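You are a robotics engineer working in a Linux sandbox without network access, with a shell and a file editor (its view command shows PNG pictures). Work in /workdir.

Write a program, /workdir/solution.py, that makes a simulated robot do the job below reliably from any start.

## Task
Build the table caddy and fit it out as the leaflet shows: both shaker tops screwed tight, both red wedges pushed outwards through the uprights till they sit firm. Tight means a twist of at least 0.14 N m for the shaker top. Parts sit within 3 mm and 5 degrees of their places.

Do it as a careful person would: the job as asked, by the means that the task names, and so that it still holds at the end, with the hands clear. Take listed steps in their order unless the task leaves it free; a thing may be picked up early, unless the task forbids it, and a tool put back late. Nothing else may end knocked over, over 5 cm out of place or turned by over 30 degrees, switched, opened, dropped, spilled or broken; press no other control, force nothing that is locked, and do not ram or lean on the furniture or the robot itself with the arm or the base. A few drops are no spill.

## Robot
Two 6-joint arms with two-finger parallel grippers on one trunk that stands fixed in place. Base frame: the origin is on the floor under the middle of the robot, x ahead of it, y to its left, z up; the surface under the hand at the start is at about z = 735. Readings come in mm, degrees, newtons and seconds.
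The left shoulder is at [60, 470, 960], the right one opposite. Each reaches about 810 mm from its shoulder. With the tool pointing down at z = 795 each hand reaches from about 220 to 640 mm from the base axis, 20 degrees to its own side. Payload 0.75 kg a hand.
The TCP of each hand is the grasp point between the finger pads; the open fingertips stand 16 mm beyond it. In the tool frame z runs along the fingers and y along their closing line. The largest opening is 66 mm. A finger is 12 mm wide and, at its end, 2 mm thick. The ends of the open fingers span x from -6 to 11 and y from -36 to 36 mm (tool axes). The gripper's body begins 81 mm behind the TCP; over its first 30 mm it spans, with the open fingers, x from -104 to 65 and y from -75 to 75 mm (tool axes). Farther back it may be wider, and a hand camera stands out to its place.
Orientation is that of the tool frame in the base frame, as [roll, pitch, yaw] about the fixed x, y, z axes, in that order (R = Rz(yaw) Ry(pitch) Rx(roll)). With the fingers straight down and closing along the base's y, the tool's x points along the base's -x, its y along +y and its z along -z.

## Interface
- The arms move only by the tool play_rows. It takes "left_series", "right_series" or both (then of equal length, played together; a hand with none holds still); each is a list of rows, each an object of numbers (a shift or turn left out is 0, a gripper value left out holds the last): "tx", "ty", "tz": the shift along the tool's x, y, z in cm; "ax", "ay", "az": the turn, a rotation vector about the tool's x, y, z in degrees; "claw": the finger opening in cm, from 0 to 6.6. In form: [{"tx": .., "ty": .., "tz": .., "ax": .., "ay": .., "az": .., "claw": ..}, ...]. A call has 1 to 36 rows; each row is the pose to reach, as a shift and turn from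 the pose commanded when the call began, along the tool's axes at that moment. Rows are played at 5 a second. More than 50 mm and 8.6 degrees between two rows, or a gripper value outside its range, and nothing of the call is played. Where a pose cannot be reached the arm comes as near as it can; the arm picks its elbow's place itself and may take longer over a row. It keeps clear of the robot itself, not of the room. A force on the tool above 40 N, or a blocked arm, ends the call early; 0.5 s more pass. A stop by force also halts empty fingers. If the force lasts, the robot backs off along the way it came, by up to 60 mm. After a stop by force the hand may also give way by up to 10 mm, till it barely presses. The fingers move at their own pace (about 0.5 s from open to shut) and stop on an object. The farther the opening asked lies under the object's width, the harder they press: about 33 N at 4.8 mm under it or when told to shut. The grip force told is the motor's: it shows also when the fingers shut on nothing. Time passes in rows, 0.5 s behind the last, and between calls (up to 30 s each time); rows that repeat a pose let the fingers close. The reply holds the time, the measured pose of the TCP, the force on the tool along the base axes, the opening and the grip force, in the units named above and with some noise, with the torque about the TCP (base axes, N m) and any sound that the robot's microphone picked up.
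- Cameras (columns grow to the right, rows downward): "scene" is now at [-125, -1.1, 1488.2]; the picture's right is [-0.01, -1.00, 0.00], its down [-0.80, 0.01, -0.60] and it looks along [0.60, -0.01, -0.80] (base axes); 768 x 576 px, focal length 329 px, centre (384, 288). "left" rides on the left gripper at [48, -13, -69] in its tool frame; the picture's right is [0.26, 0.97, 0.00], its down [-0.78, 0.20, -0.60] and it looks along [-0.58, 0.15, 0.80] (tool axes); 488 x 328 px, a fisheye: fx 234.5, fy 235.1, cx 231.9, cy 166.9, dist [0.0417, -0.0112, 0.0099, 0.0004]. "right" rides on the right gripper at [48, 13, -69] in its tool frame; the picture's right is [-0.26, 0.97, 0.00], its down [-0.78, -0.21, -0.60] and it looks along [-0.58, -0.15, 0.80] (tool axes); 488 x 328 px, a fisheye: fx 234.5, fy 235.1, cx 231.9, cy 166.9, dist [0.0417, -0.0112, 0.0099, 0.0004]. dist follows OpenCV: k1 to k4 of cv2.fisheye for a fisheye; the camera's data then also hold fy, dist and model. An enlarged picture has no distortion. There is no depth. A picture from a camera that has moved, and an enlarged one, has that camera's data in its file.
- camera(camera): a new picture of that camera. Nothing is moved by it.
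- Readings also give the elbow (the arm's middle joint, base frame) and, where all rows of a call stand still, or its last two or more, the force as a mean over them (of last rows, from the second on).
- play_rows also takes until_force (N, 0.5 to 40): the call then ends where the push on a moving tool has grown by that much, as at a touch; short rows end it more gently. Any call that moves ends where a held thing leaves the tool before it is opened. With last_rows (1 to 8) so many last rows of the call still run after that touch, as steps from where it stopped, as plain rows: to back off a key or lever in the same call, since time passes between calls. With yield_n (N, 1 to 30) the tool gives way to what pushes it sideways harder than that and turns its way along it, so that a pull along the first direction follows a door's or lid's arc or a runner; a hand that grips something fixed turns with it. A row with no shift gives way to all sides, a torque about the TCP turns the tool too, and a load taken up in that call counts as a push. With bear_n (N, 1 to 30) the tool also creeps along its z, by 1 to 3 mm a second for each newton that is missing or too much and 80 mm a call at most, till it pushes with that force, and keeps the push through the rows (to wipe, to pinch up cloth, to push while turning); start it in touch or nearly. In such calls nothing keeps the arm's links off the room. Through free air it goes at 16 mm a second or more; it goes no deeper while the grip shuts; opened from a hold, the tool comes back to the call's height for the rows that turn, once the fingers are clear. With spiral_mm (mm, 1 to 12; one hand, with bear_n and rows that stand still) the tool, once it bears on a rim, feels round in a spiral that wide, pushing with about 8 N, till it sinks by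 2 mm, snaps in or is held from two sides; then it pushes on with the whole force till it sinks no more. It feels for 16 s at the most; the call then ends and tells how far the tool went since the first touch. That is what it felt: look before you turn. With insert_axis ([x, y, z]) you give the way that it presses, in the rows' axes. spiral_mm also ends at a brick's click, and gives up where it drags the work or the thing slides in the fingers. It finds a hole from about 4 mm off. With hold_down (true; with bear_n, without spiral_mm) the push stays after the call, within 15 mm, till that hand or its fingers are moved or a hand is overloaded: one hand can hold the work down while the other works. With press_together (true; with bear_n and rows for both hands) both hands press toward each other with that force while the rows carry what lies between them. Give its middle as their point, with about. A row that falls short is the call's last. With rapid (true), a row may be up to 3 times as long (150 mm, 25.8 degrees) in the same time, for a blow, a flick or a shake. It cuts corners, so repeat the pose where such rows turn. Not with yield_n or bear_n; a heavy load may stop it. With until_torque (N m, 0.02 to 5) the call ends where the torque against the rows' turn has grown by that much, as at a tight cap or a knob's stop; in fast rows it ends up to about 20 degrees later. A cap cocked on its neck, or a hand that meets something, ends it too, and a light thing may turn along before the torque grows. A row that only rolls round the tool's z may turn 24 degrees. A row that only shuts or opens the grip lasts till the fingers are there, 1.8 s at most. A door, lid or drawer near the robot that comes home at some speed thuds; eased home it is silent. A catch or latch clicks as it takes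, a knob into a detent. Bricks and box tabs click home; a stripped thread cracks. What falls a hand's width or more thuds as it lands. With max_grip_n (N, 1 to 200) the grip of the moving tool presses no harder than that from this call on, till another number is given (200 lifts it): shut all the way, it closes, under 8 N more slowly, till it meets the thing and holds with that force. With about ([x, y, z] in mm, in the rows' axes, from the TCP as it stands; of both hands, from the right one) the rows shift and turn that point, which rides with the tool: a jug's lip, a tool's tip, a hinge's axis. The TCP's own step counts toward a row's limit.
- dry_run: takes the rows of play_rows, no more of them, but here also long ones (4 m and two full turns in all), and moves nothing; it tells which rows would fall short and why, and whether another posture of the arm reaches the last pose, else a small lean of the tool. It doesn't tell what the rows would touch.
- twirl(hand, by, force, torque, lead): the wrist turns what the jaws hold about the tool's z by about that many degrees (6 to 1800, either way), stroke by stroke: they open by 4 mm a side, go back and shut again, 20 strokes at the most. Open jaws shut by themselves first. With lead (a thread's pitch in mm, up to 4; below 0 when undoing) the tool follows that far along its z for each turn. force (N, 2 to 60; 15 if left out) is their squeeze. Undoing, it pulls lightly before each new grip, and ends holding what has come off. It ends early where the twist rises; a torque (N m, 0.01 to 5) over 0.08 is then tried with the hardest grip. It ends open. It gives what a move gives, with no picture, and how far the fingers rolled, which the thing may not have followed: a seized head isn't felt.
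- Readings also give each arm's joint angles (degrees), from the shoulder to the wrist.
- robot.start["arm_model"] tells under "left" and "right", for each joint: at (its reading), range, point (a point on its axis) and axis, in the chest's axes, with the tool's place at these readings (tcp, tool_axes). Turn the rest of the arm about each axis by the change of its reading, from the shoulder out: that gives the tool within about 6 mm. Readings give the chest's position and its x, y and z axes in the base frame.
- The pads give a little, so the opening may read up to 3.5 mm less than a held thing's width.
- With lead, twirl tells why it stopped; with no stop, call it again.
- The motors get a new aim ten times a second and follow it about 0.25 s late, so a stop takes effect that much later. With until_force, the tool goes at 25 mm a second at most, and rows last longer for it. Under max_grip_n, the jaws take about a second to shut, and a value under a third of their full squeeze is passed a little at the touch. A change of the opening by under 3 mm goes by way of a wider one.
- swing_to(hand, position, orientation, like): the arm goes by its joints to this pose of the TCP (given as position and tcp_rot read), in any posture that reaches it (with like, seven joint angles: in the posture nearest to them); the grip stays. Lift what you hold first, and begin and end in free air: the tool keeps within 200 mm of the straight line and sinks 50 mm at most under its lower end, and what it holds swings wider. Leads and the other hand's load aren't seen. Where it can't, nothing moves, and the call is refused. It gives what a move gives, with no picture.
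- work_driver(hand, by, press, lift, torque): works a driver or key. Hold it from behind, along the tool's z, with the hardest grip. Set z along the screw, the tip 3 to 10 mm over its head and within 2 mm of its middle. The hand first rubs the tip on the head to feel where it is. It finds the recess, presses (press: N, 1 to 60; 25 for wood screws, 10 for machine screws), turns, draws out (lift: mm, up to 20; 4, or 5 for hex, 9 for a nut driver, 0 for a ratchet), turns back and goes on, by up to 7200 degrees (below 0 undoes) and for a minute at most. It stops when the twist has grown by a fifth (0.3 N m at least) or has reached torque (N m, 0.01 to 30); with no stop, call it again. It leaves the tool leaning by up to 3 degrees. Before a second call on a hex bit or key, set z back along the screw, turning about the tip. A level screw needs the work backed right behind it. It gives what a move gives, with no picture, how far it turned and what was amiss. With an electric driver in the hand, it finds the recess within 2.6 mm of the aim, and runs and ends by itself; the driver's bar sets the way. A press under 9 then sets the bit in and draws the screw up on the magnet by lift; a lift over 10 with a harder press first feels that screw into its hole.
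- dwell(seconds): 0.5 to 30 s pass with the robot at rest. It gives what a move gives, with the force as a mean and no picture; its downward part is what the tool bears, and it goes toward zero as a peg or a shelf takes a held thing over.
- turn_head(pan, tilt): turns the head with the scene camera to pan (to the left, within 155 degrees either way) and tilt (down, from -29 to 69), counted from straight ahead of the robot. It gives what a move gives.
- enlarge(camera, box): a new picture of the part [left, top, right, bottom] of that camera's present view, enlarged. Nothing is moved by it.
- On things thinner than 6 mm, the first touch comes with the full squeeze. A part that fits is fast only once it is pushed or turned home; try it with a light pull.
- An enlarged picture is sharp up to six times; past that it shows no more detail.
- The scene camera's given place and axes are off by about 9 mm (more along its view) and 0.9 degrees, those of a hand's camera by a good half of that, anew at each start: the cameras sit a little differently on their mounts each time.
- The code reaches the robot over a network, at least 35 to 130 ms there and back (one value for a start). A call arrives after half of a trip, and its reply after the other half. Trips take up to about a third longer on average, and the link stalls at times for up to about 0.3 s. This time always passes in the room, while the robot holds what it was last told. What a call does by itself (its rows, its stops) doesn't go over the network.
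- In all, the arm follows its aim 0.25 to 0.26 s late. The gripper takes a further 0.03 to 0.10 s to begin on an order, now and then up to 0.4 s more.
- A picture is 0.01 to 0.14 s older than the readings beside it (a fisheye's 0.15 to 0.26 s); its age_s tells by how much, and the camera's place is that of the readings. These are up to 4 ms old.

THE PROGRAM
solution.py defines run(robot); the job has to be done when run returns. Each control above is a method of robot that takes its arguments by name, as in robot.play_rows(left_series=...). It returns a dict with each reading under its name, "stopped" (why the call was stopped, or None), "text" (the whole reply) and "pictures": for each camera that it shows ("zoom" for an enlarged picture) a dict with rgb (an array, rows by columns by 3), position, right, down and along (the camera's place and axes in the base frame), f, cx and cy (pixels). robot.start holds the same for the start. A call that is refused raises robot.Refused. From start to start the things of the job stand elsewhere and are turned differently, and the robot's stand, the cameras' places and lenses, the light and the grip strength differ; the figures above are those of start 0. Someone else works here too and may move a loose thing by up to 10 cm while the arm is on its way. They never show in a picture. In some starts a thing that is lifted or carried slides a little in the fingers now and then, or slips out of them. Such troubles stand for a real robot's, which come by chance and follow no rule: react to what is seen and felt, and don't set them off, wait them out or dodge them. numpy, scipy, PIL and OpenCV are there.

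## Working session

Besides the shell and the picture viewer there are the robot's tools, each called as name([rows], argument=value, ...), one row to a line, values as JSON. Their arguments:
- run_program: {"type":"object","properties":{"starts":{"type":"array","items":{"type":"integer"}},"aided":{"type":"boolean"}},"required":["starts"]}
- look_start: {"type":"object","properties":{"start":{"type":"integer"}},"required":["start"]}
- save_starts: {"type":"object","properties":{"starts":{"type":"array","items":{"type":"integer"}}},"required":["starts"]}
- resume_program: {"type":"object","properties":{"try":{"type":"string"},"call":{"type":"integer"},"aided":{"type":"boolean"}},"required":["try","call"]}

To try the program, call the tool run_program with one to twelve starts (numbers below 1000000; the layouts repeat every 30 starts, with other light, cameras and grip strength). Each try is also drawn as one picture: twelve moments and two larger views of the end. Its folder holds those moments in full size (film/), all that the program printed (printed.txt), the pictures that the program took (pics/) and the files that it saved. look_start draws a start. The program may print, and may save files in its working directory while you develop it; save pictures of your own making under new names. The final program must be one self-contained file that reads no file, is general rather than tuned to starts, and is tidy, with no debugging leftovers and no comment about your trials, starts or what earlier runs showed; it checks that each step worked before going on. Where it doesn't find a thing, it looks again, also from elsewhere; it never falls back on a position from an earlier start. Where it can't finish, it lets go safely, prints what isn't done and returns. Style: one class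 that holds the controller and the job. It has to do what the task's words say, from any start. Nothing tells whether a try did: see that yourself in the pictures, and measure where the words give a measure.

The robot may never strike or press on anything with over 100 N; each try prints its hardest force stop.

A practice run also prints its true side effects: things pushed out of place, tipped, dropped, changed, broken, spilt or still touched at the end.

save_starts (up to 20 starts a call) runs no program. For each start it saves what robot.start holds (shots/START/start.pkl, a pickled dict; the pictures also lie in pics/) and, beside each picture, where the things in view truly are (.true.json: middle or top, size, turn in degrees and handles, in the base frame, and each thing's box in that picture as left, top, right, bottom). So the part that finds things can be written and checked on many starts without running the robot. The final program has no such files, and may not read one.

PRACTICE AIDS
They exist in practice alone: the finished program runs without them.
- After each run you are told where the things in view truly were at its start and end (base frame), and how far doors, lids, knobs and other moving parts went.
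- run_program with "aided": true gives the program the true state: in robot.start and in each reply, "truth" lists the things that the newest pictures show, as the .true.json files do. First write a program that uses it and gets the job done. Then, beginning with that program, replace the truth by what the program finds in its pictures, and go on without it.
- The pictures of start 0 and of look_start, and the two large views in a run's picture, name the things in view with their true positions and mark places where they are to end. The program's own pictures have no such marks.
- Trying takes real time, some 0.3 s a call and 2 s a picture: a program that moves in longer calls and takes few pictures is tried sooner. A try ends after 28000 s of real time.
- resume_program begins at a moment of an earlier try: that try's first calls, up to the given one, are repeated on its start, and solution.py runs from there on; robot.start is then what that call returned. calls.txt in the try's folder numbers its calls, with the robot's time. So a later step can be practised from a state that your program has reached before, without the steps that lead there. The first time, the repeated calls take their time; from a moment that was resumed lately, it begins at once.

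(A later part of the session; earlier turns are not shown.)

```bash
cd /workdir && cat src/g_control.py
```

```text
# ---------------------------------------------------------------- the job

FRICTION = np.radians([0.13, 0.7, 0.33, 0.11, 0.15, 0.12])
LEVERS = np.array([550, 550, 380, 200, 200, 60])
LIFT = 30
FIXED = np.zeros((6, 0))
IN_HAND = spread([2.5, 0.7, 2.5], [1.5, 3.5, 1.5])


def new_arm(hand):
    """push holds by how much each joint must be aimed past its goal, going down and going up."""
    return Record(hand=hand, joints=None, width=FULL_OPENING, opening=FULL_OPENING, command=None, load=None, grip=None,
                  push=np.array([-FRICTION, FRICTION]), way=np.zeros(6, int),
                  unknowns=np.zeros(18), covariance=np.eye(18), fixes=[], trim=np.eye(4), mount=None)


def new_thing(kind, place):
    return Record(kind=kind, pose=place, seat=None)


def lying_doubt(thing, mm):
    degrees = 0 if thing.kind.symmetry > 4 and lean(thing.pose) < 20 else np.degrees(0.6 * mm / thing.kind.shape.radius)
    return spread([mm, mm, 0.2], [0.1, 0.1, degrees])


def centre_of(thing):
    return apply(thing.pose, thing.kind.shape.centre)


def stretch(points):
    """For each arm, how far these points lie beyond the easy reach of an upright tool."""
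    return np.array([np.maximum(norm(points + 210 * Z - shoulder(hand)) - 560, 0) for hand in SIDE])


class Caddy:
    """The controller and the job. A step that goes wrong raises RuntimeError and is tried again."""

    def __init__(self, robot):
        self.robot = robot
        self.arms = {hand: new_arm(hand) for hand in SIDE}
        self.things, self.fixtures, self.reserved = [], [(TRUNK, np.eye(4))], []
        self.table = new_thing(BENCH, shift(560, 0, TABLE))
        self.base = None
        self.scene, self.lenses, self.grey = None, {}, {}
        self.random = np.random.default_rng(0)

    # ------------------------------------------------------------ moving

    def note(self, reply):
        """Takes over the readings; the finely read position sharpens the joint angles."""
        self.reply = reply
        for hand, arm in self.arms.items():
            side = SIDE[hand]
            joints = np.radians(np.delete(reply[f"{hand}_joint angles"], 2)) * [-side, 1, 1, -side, 1, -side]
            read = pose(Rotation.from_euler("xyz", reply[f"{hand}_tcp_rot"], degrees=True).as_matrix(),
                        reply[f"{hand}_position"])
            tool, slope = forward(hand, joints)
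            weighted = slope.T * np.repeat([1e2, 1e6], 3)
            arm.joints = joints + np.linalg.solve(weighted @ slope + 1e6 * np.eye(6),
                                                  weighted @ twist_between(tool, read))
            arm.width = reply[f"{hand}_gripper_width"]
            if arm.load is not None:
                arm.load.pose = self.tool(arm) @ arm.grip

    def tool(self, arm, joints=None):
        zeros, foot, flange = calibrated_frames(arm.hand, arm.unknowns)
        return foot @ links(arm.hand, (arm.joints if joints is None else joints) + zeros)[-1] @ flange @ arm.trim

    def solve(self, arm, tools):
        zeros, foot, flange = calibrated_frames(arm.hand, arm.unknowns)
        return backward(arm.hand, inverse(foot) @ tools @ inverse(flange @ arm.trim)) - zeros

    def swing(self, arm, joints):
        """Goes to a posture by an absolute command, from which later rows can be counted."""
        arm.command = forward(arm.hand, joints + droop(arm.hand, joints))[0]
        side = SIDE[arm.hand]
        self.note(self.robot.swing_to(
            hand=arm.hand, position=arm.command[:3, 3].tolist(),
            orientation=Rotation.from_matrix(arm.command[:3, :3]).as_euler("xyz", degrees=True).tolist(),
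            like=np.insert(np.degrees(joints) * [-side, 1, 1, -side, 1, -side], 2, 0).tolist()))

    def play(self, arm, commands, opening=None, **options):
        """Plays the commanded poses, one to a row."""
        for first in range(0, len(commands), 36):
            batch = np.array(commands[first:first + 36])
            rows = [dict(zip(("tx", "ty", "tz", "ax", "ay", "az"),
                             [*(step[:3, 3] / 10).tolist(), *np.degrees(rotation_vector(step)).tolist()]))
                    for step in inverse(arm.command) @ batch]
            if opening is not None:
                rows[0]["claw"] = float(np.clip(opening / 10, 0, 6.6))
            self.note(self.robot.play_rows(**{f"{arm.hand}_series": rows}, **options))
            arm.command = None if self.reply["stopped"] else batch[-1]
            if self.reply["stopped"]:
                raise RuntimeError(f"the {arm.hand} arm stopped: {self.reply['stopped']}")

    def drive(self, arm, path, opening=None, free=True, forces=(0, 0, 0), **options):
        """Follows postures, aiming past each for weight and friction. Free moves teach how far."""
        if arm.command is None:
            self.swing(arm, arm.joints)
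        start = last = arm.joints
        every, commands = np.arange(6), []
        for joints, force in zip(path, np.broadcast_to(forces, (len(path), 3))):
            moving = np.abs(joints - last) * LEVERS > 0.35
            arm.way, last = np.where(moving, joints > last, arm.way), np.where(moving, joints, last)
            commands.append(forward(arm.hand, joints + droop(arm.hand, joints, force) + arm.push[arm.way, every])[0])
        self.play(arm, commands + commands[-1:], opening, **options)
        if free:
            miss = np.clip(path[-1] - arm.joints, -0.03, 0.03)
            far = np.abs(path[-1] - start) > 0.05
            arm.push[arm.way, every] += miss - 0.6 * np.clip(miss, -0.005, 0.005)
            band = np.clip((arm.push[1] - arm.push[0]) / 2, 0.7 * FRICTION, 1.4 * FRICTION)
            band = np.where(far, (band + FRICTION) / 2, band)
            arm.push[1 - arm.way, every] = arm.push[arm.way, every] + 2 * band * (1 - 2 * arm.way)

    def paced(self, arm, path, stride):
        """Picks rows from a dense path, easing in and out, at most about stride mm apart."""
        tools = self.tool(arm, path)
        steps = np.max([norm(np.diff(tools[:, :3, 3], axis=0)) / stride,
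                        norm(rotation_vector(np.linalg.inv(tools[:-1]) @ tools[1:])) / np.radians(6),
                        np.abs(np.diff(path, axis=0)).max(1) / np.radians(8)], axis=0)
        done = np.r_[0, np.cumsum(steps + 1e-9)]
        count = int(done[-1]) + 4 if done[-1] > 1 else 2
        speeds = np.minimum(np.minimum(np.arange(1, count + 1), np.arange(count, 0, -1)), 4)
        marks = np.cumsum(speeds) / speeds.sum() * done[-1]
        return np.array([np.interp(marks, done, column) for column in path.T]).T

    def line(self, arm, goal):
        start = self.tool(arm)
        twist = twist_between(start, goal)
        path = self.solve(arm, np.array([twisted(start, share * twist) for share in np.linspace(0, 1, 16)]))
        if leeway(path).min() < min(-6, leeway(arm.joints) - 1) or np.abs(np.diff(path, axis=0)).max() > 0.4:
            raise RuntimeError(f"a straight move is out of the {arm.hand} arm's reach")
        return path

    def glide(self, arm, goal, stride=14, opening=None, free=True):
        self.drive(arm, self.paced(arm, self.line(arm, goal), stride), opening, free)

    def settle(self, arm, goal, point=FINGERTIP, within=0.8, stride=14, opening=None):
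        """Glides to the goal and corrects until the given point of the tool is there."""
        self.glide(arm, goal, stride, opening)
        for _ in range(4):
            miss = apply(goal, point) - apply(self.tool(arm), point)
            if norm(miss * [1, 1, 0.6]) < within:
                break
            self.glide(arm, goal)

    def set_opening(self, arm, opening):
        if arm.command is None:
            self.swing(arm, arm.joints)
        self.play(arm, [arm.command] * 3, opening)

    # ------------------------------------------------------------ keeping clear

    def arm_bodies(self, arm):
        zeros, foot, _ = calibrated_frames(arm.hand, arm.unknowns)
        chain, tool = links(arm.hand, arm.joints + zeros), self.tool(arm)
        return ([(FINGERS[side], tool @ shift(0, side * arm.width / 2, 0)) for side in FINGERS]
                + [(HAND[arm.hand], tool), (FOREARM_SHAPE, foot @ chain[3]), (UPPER_ARM_SHAPE, foot @ chain[1])])

    def bodies(self, *but):
        return self.fixtures + [(thing.kind.shape, thing.pose) for thing in self.things
                                if not any(thing is other for other in but)]

    def obstacles(self, arm):
        other, = [other for other in self.arms.values() if other is not arm]
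        return (self.bodies(arm.load) + [(BENCH.shape, self.table.pose), (JAWS, self.tool(other))]
                + self.arm_bodies(other)[2:])

    def arm_beads(self, arm, joints, width):
        """Beads of the fingers and of the rest of the arm, for each posture."""
        zeros, foot, _ = calibrated_frames(arm.hand, arm.unknowns)
        fingers, hand = gripper_beads(arm.hand, self.tool(arm, joints), width)
        forearm = carried(foot @ links(arm.hand, joints + zeros)[3], FOREARM_BEADS)
        return fingers, np.concatenate([hand, forearm], 1)

    def room(self, arm, joints, width, limit=50):
        """For each posture, how far the arm and its load stay from everything else."""
        beads = list(self.arm_beads(arm, joints, width))
        if arm.load is not None:
            beads.append(carried(self.tool(arm, joints) @ arm.grip, arm.load.kind.beads))
        return clearance(np.concatenate(beads, 1), self.obstacles(arm), limit).min(1)

    def way_out(self, arm, joints, width, margin):
        """Small steps from a posture up and away from what is near."""
        steps = [joints]
        while len(steps) < 16:
            twists = self.random.standard_normal((60, 6)) @ spread(7, 3) + [0, 0, 5, 0, 0, 0]
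            tools = np.array([twisted(self.tool(arm, steps[-1]), twist) for twist in twists])
            joints = self.solve(arm, tools)
            room = self.room(arm, joints, width, margin + 14)
            best = np.argmax(room + 0.15 * twists[:, 2] + 0.3 * np.minimum(leeway(joints), 10) - 99 * (leeway(joints) < 0))
            steps.append(joints[best])
            if room[best] > margin + 12:
                break
        return steps[1:]

    def waypoints(self, arm, goal):
        """Postures above the direct way to the goal posture."""
        between = self.tool(arm, np.linspace(arm.joints, goal, 5))
        inward = unit((shoulder(arm.hand) - between[:, :3, 3]) * [1, 1, 0])
        return self.solve(arm, np.array([
            twisted(tool, np.r_[up * Z + back * way, slant * np.cross(Z, way)]) for tool, way in zip(between, inward)
            for up in (0, 45, 100, 160, 230) for back, slant in ((0, 0), (0, 0.3), (70, 0), (150, 0.2))]))

    def route(self, arm, goal, width, margin):
        """A short, dense path to the goal posture that keeps the margin, except near its ends."""
        nodes = np.vstack([*[self.way_out(arm, end, width, margin) for end in (arm.joints, goal)], self.waypoints(arm, goal)])
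        nodes = np.vstack([arm.joints, goal, nodes[leeway(nodes) > 0]])
        room, ends = self.room(arm, nodes[:2], width), self.tool(arm, nodes[:2])[:, :3, 3]

        def free(joints):
            from_ends = norm(self.tool(arm, joints)[:, None, :3, 3] - ends)
            return self.room(arm, joints, width, margin + 1) > np.minimum(margin, (room - 2 + 0.1 * from_ends).min(1))

        nodes = nodes[free(nodes)]
        places = self.tool(arm, nodes)[:, :3, 3]
        lengths = norm(places[:, None] - places) + 60 * np.abs(nodes[:, None] - nodes).max(2)
        queue, paths = [(0.0, 0.0, 0, 0)], {}
        while queue and 1 not in paths:
            _, cost, before, node = heapq.heappop(queue)
            leg = np.linspace(nodes[before], nodes[node], int(lengths[before, node] / 12) + 2)
            if node not in paths and free(leg[::4]).all() and free(leg).all():
                paths[node] = np.vstack([paths[before], leg]) if paths else leg
                for after, length in enumerate(lengths[node] + cost + 30):
                    heapq.heappush(queue, (length + 1.6 * lengths[after, 1], length, node, after))
        return paths.get(1)

    def travel(self, arm, goal, opening=None, margin=24):
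        arm.trim = np.eye(4)
        for share in (1, 0.8, 0.6, 0.4, 0.3):
            path = self.route(arm, self.solve(arm, goal), max(arm.width, opening or 0), share * margin)
            if path is not None:
                self.drive(arm, self.paced(arm, path, 24 if arm.load is not None else 36), opening)
                return
        raise RuntimeError(f"the {arm.hand} arm finds no free way")

    def park(self, *arms):
        for arm in arms:
            goal = shift(300, 700 * SIDE[arm.hand], 1080) @ DOWN
            if gap(self.tool(arm), goal)[0] > 60:
                self.travel(arm, goal)

    # ------------------------------------------------------------ seeing

    def eye(self, camera):
        return self.scene if camera == "scene" else self.tool(self.arms[camera]) @ self.arms[camera].mount

    def photograph(self, camera, point, radius):
        """An enlarged view of what lies within the radius round the point."""
        lens, ahead = self.lenses[camera], local(self.eye(camera), point)
        if camera == "scene":
            size = np.clip(2 * radius * lens.focal[1] / ahead[2], 96, lens.size[1]) * np.array([4 / 3, 1])
        else:
            size = np.clip(2 * np.arctan(radius / norm(ahead)) * lens.focal[1], 110, 320) * np.ones(2)
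        middle = np.clip(project(lens, ahead), size / 2, lens.size - size / 2)
        reply = self.robot.enlarge(camera=camera, box=np.r_[middle - size / 2, middle + size / 2].tolist())
        view = make_view(reply["pictures"]["zoom"])
        view.camera, view.tint = camera, view.tint - self.grey.get(camera, 0)
        return view

    def tool_doubt(self, arm):
        slope = calibrated(arm.hand, arm.unknowns, arm.joints)[1]
        return np.linalg.cholesky(slope @ arm.covariance @ slope.T + MODEL_NOISE)

    def measure(self, views, doubts, arm=None, wide=True):
        """Fits the things of the (thing, doubt) pairs, and the arm's tool, to the views.

        Nothing is changed. For each thing the result holds its pose, the number of its edge
        points in sight and the share of them that was found.
        """
        tools = {hand: frame(self.tool(other), self.tool_doubt(other) if other is arm else FIXED)
                 for hand, other in self.arms.items()}
        limbs = {hand: [(shape, frame(place, carrier=tools[hand])) for shape, place in self.arm_bodies(other)]
                 for hand, other in self.arms.items()}
        carriers = {id(other.load): tools[hand] for hand, other in self.arms.items()}
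        wanted, frames, base = {id(thing): doubt for thing, doubt in doubts}, {}, None
        for thing in sorted(self.things + [thing for thing, _ in doubts], key=lambda thing: thing.kind is not BASE):
            if id(thing) not in frames:
                carrier = carriers.get(id(thing), base if thing.seat is not None else None)
                pivot = apply(carrier.start, FINGERTIP) if id(thing) in carriers else None
                frames[id(thing)] = thing.kind.shape, frame(thing.pose, wanted.get(id(thing), FIXED), pivot, carrier)
                base = frames[id(thing)][1] if thing.kind is BASE else base
        standing = [(shape, frame(place)) for shape, place in self.fixtures] + list(frames.values())
        sightings = []
        for view in views:
            blockers = standing + [limb for hand in limbs for limb in limbs[hand][:2 if hand == view.camera else None]]
            camera = frame(self.eye(view.camera), carrier=tools.get(view.camera))
            shown = [frames[key] for key in wanted] + (limbs[arm.hand][:2] if arm and view.camera == "scene" else [])
            sightings += [sighting(view, camera, shape, body, blockers) for shape, body in shown]
        result = fit(sightings, wide)
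        result.sightings, result.tool, result.things = sightings, arm and tools[arm.hand], []
        for thing, _ in doubts:
            body = frames[id(thing)][1]
            own = [seen for seen in sightings if seen.body is body]
            count = sum(seen.count for seen in own)
            result.things.append(Record(thing=thing, pose=body.pose, count=count,
                                        match=sum(seen.match * seen.count for seen in own) / (count + 1e-9)))
        return result

    def accept(self, result, arm=None):
        """Takes over a measurement, and lets it improve the arm's calibration."""
        for seen in result.things:
            seen.thing.pose = seen.pose
        if arm is not None:
            tool, whiten = result.tool, np.linalg.inv(result.tool.doubt)
            gained = whiten.T @ (np.linalg.inv(result.covariance[tool.columns, tool.columns]) - np.eye(6)) @ whiten
            arm.fixes.append((arm.joints, tool.pose, np.linalg.solve(np.eye(6) + gained @ MODEL_NOISE, gained)))
            arm.unknowns, arm.covariance = solve_calibration(arm.hand, arm.unknowns, arm.fixes)
            arm.trim = inverse(calibrated(arm.hand, arm.unknowns, arm.joints)[0]) @ tool.pose
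            if arm.load is not None:
                arm.grip = inverse(tool.pose) @ arm.load.pose

    def all_of(self, kind):
        return [thing for thing in self.things if thing.kind is kind]

    def on_table(self, points, margin=0.0):
        return np.all(np.abs(local(self.table.pose, points)[..., :2]) < BENCH.shape.solids[0, 3:5] - margin, axis=-1)

    def set_grey(self, camera, pairs):
        """Takes the table's colour in these (view, eye) pairs as that camera's neutral."""
        grid = np.array(list(itertools.product(range(330, 700, 12), range(-520, 520, 12), [TABLE])))
        tints = []
        for view, eye in pairs:
            pixels = project(view, local(eye, grid))
            u, v = pixels[in_picture(view, pixels)].astype(int).T
            bare = ~silhouettes(view, eye, self.bodies())[v, u] & (view.lab[v, u, 0] > 30)
            tints.append(view.tint[v, u][bare])
        tints = np.vstack(tints)
        grey = np.median(tints, axis=0)
        for _ in range(3):
            grey = np.median(tints[np.argsort(norm(tints - grey))[:len(tints) // 2]], axis=0)
        self.grey[camera] = grey
        for view, _ in pairs:
            view.tint = view.tint - grey

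    def overview(self):
        return [self.photograph("scene", [470, y, 770], 250) for y in (380, 0, -400)]

    def screens(self, *but):
        return self.bodies(*but) + [body for arm in self.arms.values() for body in self.arm_bodies(arm)]

    def detect(self, kind, views, rests=None, levels=(0,)):
        """Adds the likeliest part of that kind that the views show and a closer look confirms."""
        candidates, screens = [], self.screens()
        for view in views:
            eye = self.eye(view.camera)
            known = cv2.dilate(silhouettes(view, eye, screens).astype(np.uint8), np.ones((3, 3))) > 0
            for rest, level in itertools.product(rests or kind.rests, levels):
                candidates += [(score, place, view.camera) for score, place in propose(
                    view, eye, kind, rest, known, TABLE + level, lambda points: self.on_table(points, -20))[:3]]
        tried = []
        for score, place, camera in sorted(candidates, key=lambda candidate: -candidate[0]):
            middle = apply(place, kind.shape.centre)
            if score < 0.62 or len(tried) > 2 or any(norm(middle - other) < 0.5 * kind.shape.radius for other in tried):
                continue
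            tried.append(middle)
            view = self.photograph(camera, middle, kind.shape.radius + 12)
            rivals = [other for rival, other, _ in candidates if rival > score - 0.2
                      and norm(apply(other, kind.shape.centre) - middle) < 0.5 * kind.shape.radius]
            best = max((self.measure([view], [(thing, lying_doubt(thing, 3))]).things[0]
                        for thing in (new_thing(kind, other) for other in rivals)), key=lambda seen: seen.match)
            colour = colour_share(view, self.eye(camera), kind, best.pose, screens)[0]
            if best.match > 0.72 and best.count > 25 and colour > 0.4:
                self.things.append(new_thing(kind, best.pose))
                return self.things[-1]
        return None

    def level_scene(self, views):
        """Corrects the scene camera's height and tilt, so that all that was found lies on the table."""
        views = views + [self.photograph("scene", centre_of(thing), 140) for thing in self.things
                         if thing.kind.name in (RACK.name, BASE.name, PLATE.name)]
        for things, doubt in ((self.things, spread([0, 0, 8], [0.9, 0.9, 0])),
                              (self.things + [self.table], spread([0, 0, 1], [0.1, 0.1, 0]))):
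            camera = frame(self.scene, doubt, np.array([500, 0, TABLE]))
            bodies = [(thing.kind.shape, frame(thing.pose, spread([5, 5, 0], [0, 0, 0.5]))) for thing in things]
            blockers = bodies + [(shape, frame(place)) for shape, place in self.screens(*self.things)]
            fit([sighting(view, camera, *body, blockers) for view in views for body in bodies], things is not self.things)
            self.scene = camera.pose
            for thing, (_, body) in zip(things, bodies):
                thing.pose = body.pose

    def survey(self):
        """Clears the view and finds the table and what stands on it."""
        self.note(self.robot.start)
        for hand, arm in self.arms.items():
            picture = self.robot.camera(camera=hand)["pictures"][hand]
            self.lenses[hand] = make_view(picture)
            arm.mount = inverse(forward(hand, arm.joints)[0]) @ camera_pose(picture)
        for arm in self.arms.values():
            self.swing(arm, self.solve(arm, shift(300, 700 * SIDE[arm.hand], 1080) @ DOWN))
        self.robot.turn_head(pan=0, tilt=48)
        picture = self.robot.camera(camera="scene")["pictures"]["scene"]
        self.lenses["scene"], self.scene = make_view(picture), camera_pose(picture)
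        views = self.overview()
        self.set_grey("scene", [(view, self.scene) for view in views])
        rack = self.detect(RACK, views)
        if rack is None:
            raise RuntimeError("the rack of the uprights is not in sight")
        rack.pose = nearest_turn(RACK, rack.pose, turn(Z, -90))
        self.table.pose = rack.pose @ turn(Z, 90) @ shift(40, 250, 0)
        self.things += [new_thing(UPRIGHT, rack.pose @ socket) for socket in RACK_SOCKETS]
        for kind in (HOLDER, HOLDER, PLATE, BASE):
            self.detect(kind, views, kind.rests[:1], (16, 0) if kind is PLATE else (0,))
        self.level_scene(views)
        for kind in (BAR, SHAKER, SHAKER, POT, TOP, TOP, WEDGE, WEDGE):
            self.detect(kind, views, kind.rests[:1])
        self.fixtures.append((BACK_OF_TABLE, self.table.pose))
        self.fixtures += [(BATTENS, plate.pose) for plate in self.all_of(PLATE) if plate.pose[2, 3] > TABLE + 8]

    def viewpoints(self, arm, point, distances, margin=45):
        """Free tool poses, turned in all sorts of ways, from which the hand's camera sees the point."""
        count = 1500
        angles = self.random.uniform([-np.pi, 0, -np.pi], [np.pi, 0.75, np.pi], (count, 3))
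        tools = np.tile(np.eye(4), (count, 1, 1))
        tools[:, :3, :3] = Rotation.from_euler("ZYZ", angles).as_matrix() @ DOWN[:3, :3]
        ahead = apply(arm.mount, np.outer(self.random.uniform(*distances, count), unit([0, -0.33, 1])))
        tools[:, :3, 3] = point - np.einsum("nij,nj->ni", tools[:, :3, :3], ahead)
        eyes = (tools @ arm.mount)[:, :3, 3]
        tools = tools[(leeway(self.solve(arm, tools)) > 6) & (unit(eyes - point)[:, 2] > 0.6)]
        return tools[self.room(arm, self.solve(arm, tools), FULL_OPENING) > margin]

    def calibrate_mount(self, arm):
        """Finds the hand camera's true place from its view of the fingers."""
        camera, sightings = frame(arm.mount, spread(3.8, 0.35)), []
        for opening in (14, 40, FULL_OPENING):
            self.set_opening(arm, opening)
            view = self.photograph(arm.hand, apply(self.eye(arm.hand), [0, 0, 100]), 100)
            fingers = [(FINGERS[side], frame(shift(0, side * arm.width / 2, 0))) for side in FINGERS]
            sightings += [sighting(view, camera, *finger, fingers) for finger in fingers]
        fits = []
        for trial in range(12):
            camera.start = twisted(arm.mount, camera.doubt @ self.random.standard_normal(6) * min(trial, 1))
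            fits.append((fit(sightings).match, camera.pose))
            if fits[-1][0] > 0.85:
                break
        arm.mount = max(fits, key=lambda pair: pair[0])[1]

    def calibrate(self, arm):
        """Looks at the boards from the postures that tell most about the arm's errors."""
        marks = [thing for thing in self.things if thing.kind.name in (BASE.name, PLATE.name, RACK.name)]
        tools = np.vstack([self.viewpoints(arm, centre_of(mark), (230, 400))[:150] for mark in marks])
        slopes = np.array([calibrated(arm.hand, arm.unknowns, joints)[1] for joints in self.solve(arm, tools)])
        unused = np.ones(len(tools), bool)
        for attempt in range(16):
            gain = np.linalg.slogdet(slopes @ arm.covariance @ slopes.swapaxes(1, 2) + MODEL_NOISE)[1]
            best = np.argmax(np.where(unused, gain, -np.inf))
            unused &= norm(tools[:, :3, 3] - tools[best, :3, 3]) > 40
            self.travel(arm, tools[best], margin=40)
            if attempt == 0:
                self.calibrate_mount(arm)
            view = self.photograph(arm.hand, apply(self.eye(arm.hand), [0, -30, 100]), 75)
            result = self.measure([view], [(thing, FIXED) for thing in self.things], arm)
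            if result.match > 0.62 and result.count > 200:
                self.accept(result, arm)
                if arm.hand not in self.grey:
                    self.set_grey(arm.hand, [(view, self.eye(arm.hand))])
            if len(arm.fixes) == 7:
                return
        raise RuntimeError(f"the {arm.hand} arm could not be calibrated")
```

```bash
cd /workdir && cat src/h_handle.py; cat build.py show.sh dev/spy.py
```

```text
    # ------------------------------------------------------------ handling

    def grasp_costs(self, arm, thing, place, rise, more):
        """The cost of each grasp on each like turn of a part at that place; infinite where it is of no use."""
        kind = thing.kind
        tools = place @ kind.turns @ kind.grasps[:, None]
        costs = np.full(tools.shape[:2], np.inf)
        grasps, turns = np.nonzero(tools[..., 2, 2] < 0.1)
        tools = tools[grasps, turns]
        stages = np.array([tools @ shift(0, 0, -back) for back in (0, 20, kind.stand_off)] + [shift(0, 0, rise) @ tools])
        joints = self.solve(arm, stages)
        spare = leeway(joints).min(0)
        cost = (kind.costs[grasps] + (np.arccos(np.clip(-tools[:, 2, 2], -1, 1)) / 0.5) ** 2
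                + np.maximum(12 - spare, 0) / 6)
        usable = np.flatnonzero((spare > 0) & (np.ptp(joints, axis=0).max(1) < 1.3))
        obstacles = [*self.bodies(thing), *more, (BENCH.shape, self.table.pose)]
        for postures in joints:
            fingers, rest = (clearance(beads, obstacles, 16).min(1)
                             for beads in self.arm_beads(arm, postures[usable], kind.openings[grasps[usable]]))
            cost[usable] += np.maximum(5 - fingers, 0) / 2 + (16 - rest) / 8
            usable = usable[(fingers > 1) & (rest > 4)]
        costs[grasps[usable], turns[usable]] = cost[usable]
        return costs

    def options(self, thing, place, rise=LIFT, more=()):
        return np.array([self.grasp_costs(arm, thing, place, rise, more) for arm in self.arms.values()])

    def best_plan(self, thing, picks, place, sets):
        """The cheapest arm and grasp that serve both to pick the part and to set it at that place, if any."""
        total = picks.min(2) + sets.min(2)
        side, grasp = np.unravel_index(total.argmin(), total.shape)
        if np.isinf(total[side, grasp]):
            return None
        turns = thing.kind.turns
        return Record(arm=list(self.arms.values())[side], grasp=grasp, cost=total[side, grasp],
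                      turn=turns[picks[side, grasp].argmin()], place=place @ turns[sets[side, grasp].argmin()])

    def views_of(self, point, radius, arm=None):
        return [self.photograph(camera, point, radius) for camera in ["scene"] + ([arm.hand] if arm else [])]

    def sight(self, thing, arm=None, doubt=None):
        """Measures a standing part anew; tells whether it is still about where it was."""
        views = self.views_of(centre_of(thing), thing.kind.shape.radius + (45 if arm else 15), arm)
        result = self.measure(views, [(thing, lying_doubt(thing, 3) if doubt is None else doubt)], arm)
        if result.things[0].match < 0.7 or result.things[0].count < 25:
            return False
        self.accept(result, arm)
        return True

    def take_hold(self, thing, plan):
        arm, kind = plan.arm, thing.kind
        grasp = kind.grasps[plan.grasp]
        thing.pose = thing.pose @ plan.turn
        self.park(*[other for other in self.arms.values() if other is not arm])
        arm.opening = kind.openings[plan.grasp]
        self.travel(arm, thing.pose @ grasp @ shift(0, 0, -kind.stand_off), arm.opening)
        if not self.sight(thing, arm):
            raise RuntimeError(f"the {kind.name} is not where it was")
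        self.settle(arm, thing.pose @ grasp @ shift(0, 0, -19))
        self.glide(arm, thing.pose @ grasp, 8, free=False)
        self.set_opening(arm, 0)
        if not -4.5 < arm.width - kind.widths[plan.grasp] < 2.5:
            raise RuntimeError(f"the {kind.name} was missed")
        arm.load, arm.grip = thing, inverse(self.tool(arm)) @ thing.pose

    def grip_doubt(self, arm):
        return np.kron(np.eye(2), self.tool(arm)[:3, :3]) @ IN_HAND

    def sight_load(self, arm, *others):
        """Measures how the held part sits in the fingers, along with the (thing, doubt) pairs."""
        views = self.views_of(centre_of(arm.load), arm.load.kind.shape.radius + 50, arm)
        result = self.measure(views, [(arm.load, self.grip_doubt(arm)), *others], arm)
        if result.things[0].match < 0.62:
            raise RuntimeError(f"the {arm.load.kind.name} is not seen in the fingers")
        self.accept(result, arm)

    def pick(self, thing, plan, rise):
        self.take_hold(thing, plan)
        self.glide(plan.arm, shift(0, 0, rise) @ self.tool(plan.arm), 10)
        thing.seat = None
        self.sight_load(plan.arm)

    def release(self, arm):
        thing, arm.load = arm.load, None
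        self.set_opening(arm, arm.opening)
        self.glide(arm, self.tool(arm) @ shift(0, 0, -thing.kind.stand_off))

    def caddy_doubts(self):
        return [(thing, lying_doubt(thing, 1.5) if thing.kind is BASE else spread([0.5, 0.5, 0.2], 0.5))
                for thing in self.things if thing.kind is BASE or thing.seat is not None]

    def lower(self, arm, ground, seat, entries):
        def tool_at(height):
            return ground.pose @ shift(0, 0, height) @ seat @ inverse(arm.grip)

        others = self.caddy_doubts() if ground is self.base else []
        self.travel(arm, tool_at(max([0, *entries]) + LIFT))
        self.sight_load(arm, *others)
        for entry in entries:
            self.settle(arm, tool_at(entry + 5), arm.grip[:3, 3])
            self.sight_load(arm, *others)
            self.settle(arm, tool_at(entry + 3), arm.grip[:3, 3])
            self.glide(arm, tool_at(entry - 8), 4, free=False)
        self.glide(arm, tool_at(-2), 10, free=False)
        self.sight_load(arm, *others)

    def carry(self, thing, plan, ground, entries=()):
        self.pick(thing, plan, LIFT)
        self.lower(plan.arm, ground, inverse(ground.pose) @ plan.place, entries)
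        self.release(plan.arm)

    def seat_options(self, thing, step, station):
        return self.options(thing, station @ step.seat, step.entries[0] + LIFT)

    def spots(self, thing, rest, hands):
        """Free places on the table for a part lying so, the handiest for those pairs of arms first."""
        spots = self.table.pose @ planar(self.random.uniform([-350, -640, 0, 0], [100, 640, 0, 2 * np.pi], (3000, 4))) @ rest
        spots = spots[self.on_table(carried(spots, thing.kind.shape.corners[::3]), 15).all(1)]
        room = clearance(carried(spots, thing.kind.beads), self.bodies(thing) + self.reserved, 70).min(1)
        centres = spots[:, :3] @ [*thing.kind.shape.centre, 1]
        costs = ((70 - room) / 15 + norm(centres - centre_of(thing)) / 300
                 + 2 * ~in_sight(centres, self.scene[:3, 3], self.bodies(thing) + self.reserved)
                 + sum((stretch(centres)[able].min(0) / 70) ** 2 for able in hands))
        order = [k for k in np.argsort(costs) if room[k] > 22]
        return zip(spots[order], costs[order])

    def set_aside(self, thing, wanted):
        """Moves a part to a free place from which one of the wanted grasps can take it."""
        picks, plans = self.options(thing, thing.pose), []
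        if np.isinf(picks).all():
            raise RuntimeError(f"the {thing.kind.name} can't be grasped")
        hands = [np.isfinite(costs).any((1, 2)) for costs in (picks, wanted)]
        for spot, cost in itertools.islice(self.spots(thing, thing.kind.rests[0], hands), 150):
            sets = self.options(thing, spot, more=self.reserved)
            plan, sequel = self.best_plan(thing, picks, spot, sets), self.best_plan(thing, sets, spot, wanted)
            if plan and sequel:
                plans.append((cost + plan.cost + sequel.cost, plan))
            if len(plans) == 10:
                break
        if not plans:
            raise RuntimeError(f"there is no place to set the {thing.kind.name} down")
        plan = min(plans, key=lambda pair: pair[0])[1]
        self.carry(thing, plan, self.table)
        self.sight(thing, plan.arm)

    # ------------------------------------------------------------ the steps

    def ways_to(self, station):
        """Ways along which the base can slide there, clear of all that has to stay."""
        stay = self.fixtures + [(thing.kind.shape, thing.pose) for kind in (PLATE, RACK) for thing in self.all_of(kind)]
        shares = np.linspace(0, 1, 9)
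        for start in sorted(self.base.pose @ BASE.turns, key=lambda start: gap(start, station)[1]):
            twist = twist_between(start, station)
            for late, bow in itertools.product((1, 2.5, 0.4), (0, 30, -30, 60, -60)):
                way = np.array([shift(0, bow * np.sin(np.pi * share), 0)
                                @ twisted(start, twist * share ** np.repeat([max(1 / late, 1), max(late, 1)], 3))
                                for share in shares])
                room = clearance(carried(way, BASE.beads), stay).min(1)
                if room.min() > min(10, room[0] - 1):
                    yield way

    def drags(self, way):
        """The grasp that takes the base farthest along the way, and the poses that it passes."""
        costs = np.cumsum([self.options(self.base, place, 0) for place in way], 0)
        tools = way[:, None, None] @ BASE.turns @ BASE.grasps[:, None]
        joints = np.stack([self.solve(arm, tools) for arm in self.arms.values()], 1)
        costs[1:][np.maximum.accumulate(np.abs(np.diff(joints, axis=0)).max(-1)) > 1] = np.inf
        count = np.isfinite(costs).any((1, 2, 3)).sum()
        side, grasp, end = np.unravel_index(costs[count - 1].argmin(), costs.shape[1:])
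        return Record(arm=list(self.arms.values())[side], grasp=grasp, turn=BASE.turns[end],
                      way=way[:count] @ BASE.turns[end])

    def choose_station(self):
        """A way for the base to where the arms best reach its seats, with the round holes to the robot."""
        stations = self.table.pose @ planar(list(itertools.product(
            range(-255, -190, 15), range(-200, 200, 10), [0], np.radians(range(-120, -65, 10)))))
        stations = stations[self.on_table(carried(stations, BASE.beads)[..., :3], 2).all(1)]
        costs = 0
        for step in STEPS:
            beyond = stretch((stations @ step.seat @ step.kind.grasps[0])[:, :3] @ [*FINGERTIP, 1])
            own = int(step.kind is not PLATE and step.kind is not HOLDER)
            costs = costs + (np.minimum(beyond[own], beyond[1 - own] + 120) / 60) ** 2 * (4 if step.kind is PLATE else 1)
        plate, = self.all_of(PLATE)
        picks = self.options(plate, plate.pose)
        for station in stations[np.argsort(costs)]:
            for way in itertools.islice(self.ways_to(station), 1):
                if self.best_plan(plate, picks, station, self.options(plate, shift(0, 0, 200) @ station, 70)):
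                    return way
        raise RuntimeError("there is no place to build the caddy")

    def make_room(self, way):
        """Sets aside the parts that lie in the base's way, or that the caddy would hem in."""
        self.reserved = [(BASE.shape, place) for place in way] + [(step.kind.shape, way[-1] @ step.seat) for step in STEPS]
        steps = {step.kind.name: step for step in STEPS[3:]}
        while True:
            near = [(clearance(carried(thing.pose[None], thing.kind.beads), self.reserved, 90).min(), thing)
                    for thing in self.things if thing.kind.name in steps]
            hindering = [thing for room, thing in near if room < 18 or room < 90 and
                         self.options(thing, thing.pose, more=self.reserved).min() > self.options(thing, thing.pose).min() + 5]
            if not hindering:
                return
            thing = min(hindering, key=lambda thing: self.options(thing, thing.pose).min())
            self.set_aside(thing, self.options(thing, shift(0, 0, 130) @ way[-1], 60))

    def drag_base(self, way):
        for _ in range(6):
            misses = [norm(self.base.pose[:3, 3] - place[:3, 3]) + 2.5 * misfit(BASE, self.base.pose, place)[1] for place in way]
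            if misses[-1] < 12:
                self.base.pose = nearest_turn(BASE, self.base.pose, way[-1])
                return
            here = min(np.argmin(misses), len(way) - 2)
            self.base.pose = nearest_turn(BASE, self.base.pose, way[here])
            plan = self.drags(np.array([self.base.pose, *way[here + 1:]]))
            if len(plan.way) < 2:
                break
            self.take_hold(self.base, plan)
            arm = plan.arm
            path = self.solve(arm, plan.way @ inverse(arm.grip))
            self.drive(arm, self.paced(arm, path, 8), free=False)
            self.release(arm)
            self.sight(self.base, None, lying_doubt(self.base, 12))
        raise RuntimeError("the base could not be drawn near")

    def install(self, step):
        things = [thing for thing in self.all_of(step.kind) if thing.seat is None]
        sets = self.seat_options(things[0], step, self.base.pose)
        for attempt in range(2):
            picks = [self.options(thing, thing.pose) for thing in things]
            plans = [(self.best_plan(thing, pick, self.base.pose @ step.seat, sets), thing) for thing, pick in zip(things, picks)]
            if any(plan for plan, _ in plans):
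                break
            self.set_aside(things[np.argmin([pick.min() for pick in picks])], sets)
        plan, thing = min([pair for pair in plans if pair[0]], key=lambda pair: pair[0].cost)
        self.carry(thing, plan, self.base, step.entries)
        thing.seat = step.seat
        self.sight(thing, plan.arm, spread(2, 2))
import sys,glob,pickle
# build.py final | build.py main_file [run_dir call]
src=''.join(open(f).read() for f in sorted(glob.glob('/workdir/src/[a-y]_*.py')))
if sys.argv[1]=='final': src+=open('/workdir/src/z_run.py').read()
else:
    src+=open('/workdir/dev/spy.py').read()+open(sys.argv[1]).read()
    if len(sys.argv)>2: src+='\nSTATE=%r\n'%pickle.load(open(f'/workdir/runs/{sys.argv[2]}/log.pkl','rb'))['states'][int(sys.argv[3])]
compile(src,'solution.py','exec'); open('/workdir/solution.py','w').write(src)
#!/bin/bash
# show.sh run from to [width]
awk -v a=$2 -v b=$3 '/^\[[0-9]+ /{n=substr($1,2)+0} n>=a&&n<=b' runs/$1/printed.txt | grep -v '^ *$' | sed 's/dq \[[^]]*\]//; s/-0\. /0 /g; s/\. / /g; s/\[ */[/g; s/ *\]/]/g; s/ [0-9.]*s tool/ T/; s/ [0-9]*s\]/]/'"; s/', '//g; s/'//g" | tr -s ' ' | cut -c1-${4:-170}

# ================================================================ development harness
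import time, pickle, traceback, os
np.set_printoptions(precision=2,suppress=True,linewidth=200)
KN={'caddy base':BASE,'pierced plate':PLATE,'handle bar':BAR,'dark upright':UPRIGHT,'lacquered holder':HOLDER,'red wedge':WEDGE,'spice shaker':SHAKER,'shaker top':TOP,'toothpick pot':POT}
ALLK={k.name:k for k in [*KN.values(),RACK,BENCH]}
U6=np.array([1,1,1,57.3,57.3,57.3])
class Counted:
    def __init__(s,r): s.r=r; s.n=0; s.start=r.start; s.Refused=r.Refused; s.truth=None; s.t=0; s.wall=0
    def __getattr__(s,k):
        def f(**a):
            s.n+=1; t0=time.time(); r=getattr(s.r,k)(**a); s.wall+=time.time()-t0; s.t=r.get('t',s.t)
            if r.get('truth'): s.truth=r['truth']
            if r.get('stopped') or 'sound' in r['text'] or 'out of reach' in r['text']: print('  !!',s.n,k,r['stopped'],'|',' '.join(l for l in r['text'].split('\n') if not l.startswith(('left_','right_','chest','head','t:')))[:400])
            return r
        return f
class Spy(Caddy):
    verbose=False
    def __init__(s,robot):
        super().__init__(Counted(robot)); s.t0=time.time(); s.servo=[]; os.makedirs('dbg',exist_ok=True); s.states={}
    def log(s,*a): print('[%d %.0fs]'%(s.robot.n,s.robot.t),*a)
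    def save(s):
        ix=lambda t:next((i for i,u in enumerate(s.things) if u is t),None)
        s.states[s.robot.n]=pickle.dumps(dict(things=[{**vars(t),'kind':t.kind.name} for t in s.things],arms={h:{**vars(a),'load':ix(a.load)} for h,a in s.arms.items()},
            lenses={k:dict(focal=v.focal,centre=v.centre,bend=v.bend,size=v.size) for k,v in s.lenses.items()},scene=s.scene,grey=s.grey,table=s.table.pose,fixtures=[p for _,p in s.fixtures[1:]]))
    def restore(s,b):
        d=pickle.loads(b); s.things=[Record(**{**vars(new_thing(None,None)),**t,'kind':ALLK[t['kind']]}) for t in d['things']]
        for h,a in d['arms'].items(): s.arms[h]=Record(**{**vars(new_arm(h)),**a,'load':None if a['load'] is None else s.things[a['load']]})
        s.lenses={k:Record(**v) for k,v in d['lenses'].items()}; s.scene=d['scene']; s.grey=d['grey']; s.table.pose=d['table']; s.fixtures+=list(zip([BACK_OF_TABLE,BATTENS],d['fixtures']))
        s.base=(s.all_of(BASE)+[None])[0]
        if 'left_position' in s.robot.start: s.note(s.robot.start)
    def measure(s,views,doubts,arm=None,wide=True):
        t0=time.time(); r=super().measure(views,doubts,arm,wide)
        s.log('measure',[v.camera[0] for v in views],'m%.2f n%d s%.1f %.1fs'%(r.match,r.count,r.surprise,time.time()-t0),'tool %s'%(twist_between(r.tool.start,r.tool.pose)*U6).round(1) if arm else '',
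              *['| %s m%.2f n%d %s'%(e.thing.kind.name,e.match,e.count,(twist_between(e.thing.pose,e.pose)*U6).round(1)) for e,(_,d) in zip(r.things,doubts) if d.shape[1] and e.count])
        ims=[]
        for v in views:
            im=v.rgb[:,:,::-1].copy()
            for g in r.sightings:
                if g.view is v and g.count:
                    for p,f in zip(project(v,local(g.camera.pose,apply(g.body.pose,g.points))),g.found): cv2.circle(im,(int(p[0]*16),int(p[1]*16)),12,(0,255,0) if f>0.5 else (255,0,255),-1,cv2.LINE_AA,4)
            ims.append(np.pad(im,((0,576-len(im)),(0,0),(0,0))))
        cv2.imwrite('dbg/%04d.jpg'%s.robot.n,np.hstack(ims),[1,85])
        return r
    def detect(s,kind,*a,**k):
        t=super().detect(kind,*a,**k); s.log('detect',kind.name,t and (centre_of(t).round(1),round(heading(t.pose),1),round(lean(t.pose)))); return t
    def drive(s,arm,path,opening=None,free=True,forces=(0,0,0),**o):
        q0=arm.joints; p0=arm.push.copy(); super().drive(arm,path,opening,free,forces,**o)
        e=twist_between(s.tool(arm,path[-1]),s.tool(arm))*U6
        s.servo.append(dict(n=s.robot.n,h=arm.hand,q0=q0,path=path,q=arm.joints,push=p0,way=arm.way.copy(),free=free,load=arm.load and arm.load.kind.name,F=s.reply[arm.hand+'_ft_force'],T=s.reply[arm.hand+'_ft_torque']))
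        if s.verbose or not free: s.log('  drive',arm.hand[0],len(path),'' if free else 'contact','err',e.round(1),'dq',np.degrees(arm.joints-path[-1]),'F',s.reply[arm.hand+'_ft_force'],'T',s.reply[arm.hand+'_ft_torque'],'Tz %.3f'%(s.tool(arm)[:3,2]@s.reply[arm.hand+'_ft_torque']),'Tz0 %.3f'%(forward(arm.hand,arm.joints)[0][:3,2]@s.reply[arm.hand+'_ft_torque']),'w',arm.width)
    def truths(s,only=''):
        T=s.robot.camera(camera='scene').get('truth') or []
        for t in T:
            if t['name']=='caddy base': s.tb=shift(*t['centre'][:2],t['foot_top_z'][0])@turn(Z,t['yaw']-180*(np.sin(np.radians(t['yaw']))>0))
        if T: s.log('TRUTH base',s.tb[:3,3],round(heading(s.tb)),*['| %s %s z%s y%d t%s'%(t['name'].split()[-1],local(s.tb,t['centre'])[:2].round(1),t['foot_top_z'][0]-735,(t['yaw']-heading(s.tb)+180)%360-180,t['tilt']) for t in T if t['name']!='caddy base' and only in t['name'] and norm(local(s.tb,t['centre'])[:2])<140])
        s.log('SEEN',*['| %s %s t%.1f'%(t.kind.name.split()[-1],local(s.base.pose,t.pose[:3,3]).round(1),lean(t.pose)) for t in s.things if t.seat is not None and only in t.kind.name])
    def finish(s):
        s.log('wall %.0f robot %.0f'%(time.time()-s.t0,s.robot.wall)); pickle.dump(dict(servo=s.servo,states=s.states),open('log.pkl','wb')); print('\n'*3+' '*2500)
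def traced(name):
    def f(s,*a,**k):
        s.save()
        s.log('>>',name,*[getattr(x,'hand',None) or getattr(x,'name',None) or x.kind.name for x in a if isinstance(x,Record) and (hasattr(x,'hand') or hasattr(x,'name') or hasattr(x,'kind'))])
        return getattr(Caddy,name)(s,*a,**k)
    if hasattr(Caddy,name): setattr(Spy,name,f)
for _n in 'survey calibrate pick set_aside put_down drag_base install lower release recover screw slide_wedge drive_wedge inspect find'.split(): traced(_n)
def run(robot):
    s=Spy(robot)
    try:
        if 'STATE' in globals(): s.restore(STATE)
        main(s)
    except Exception: print(traceback.format_exc())
    s.save(); s.finish()
```

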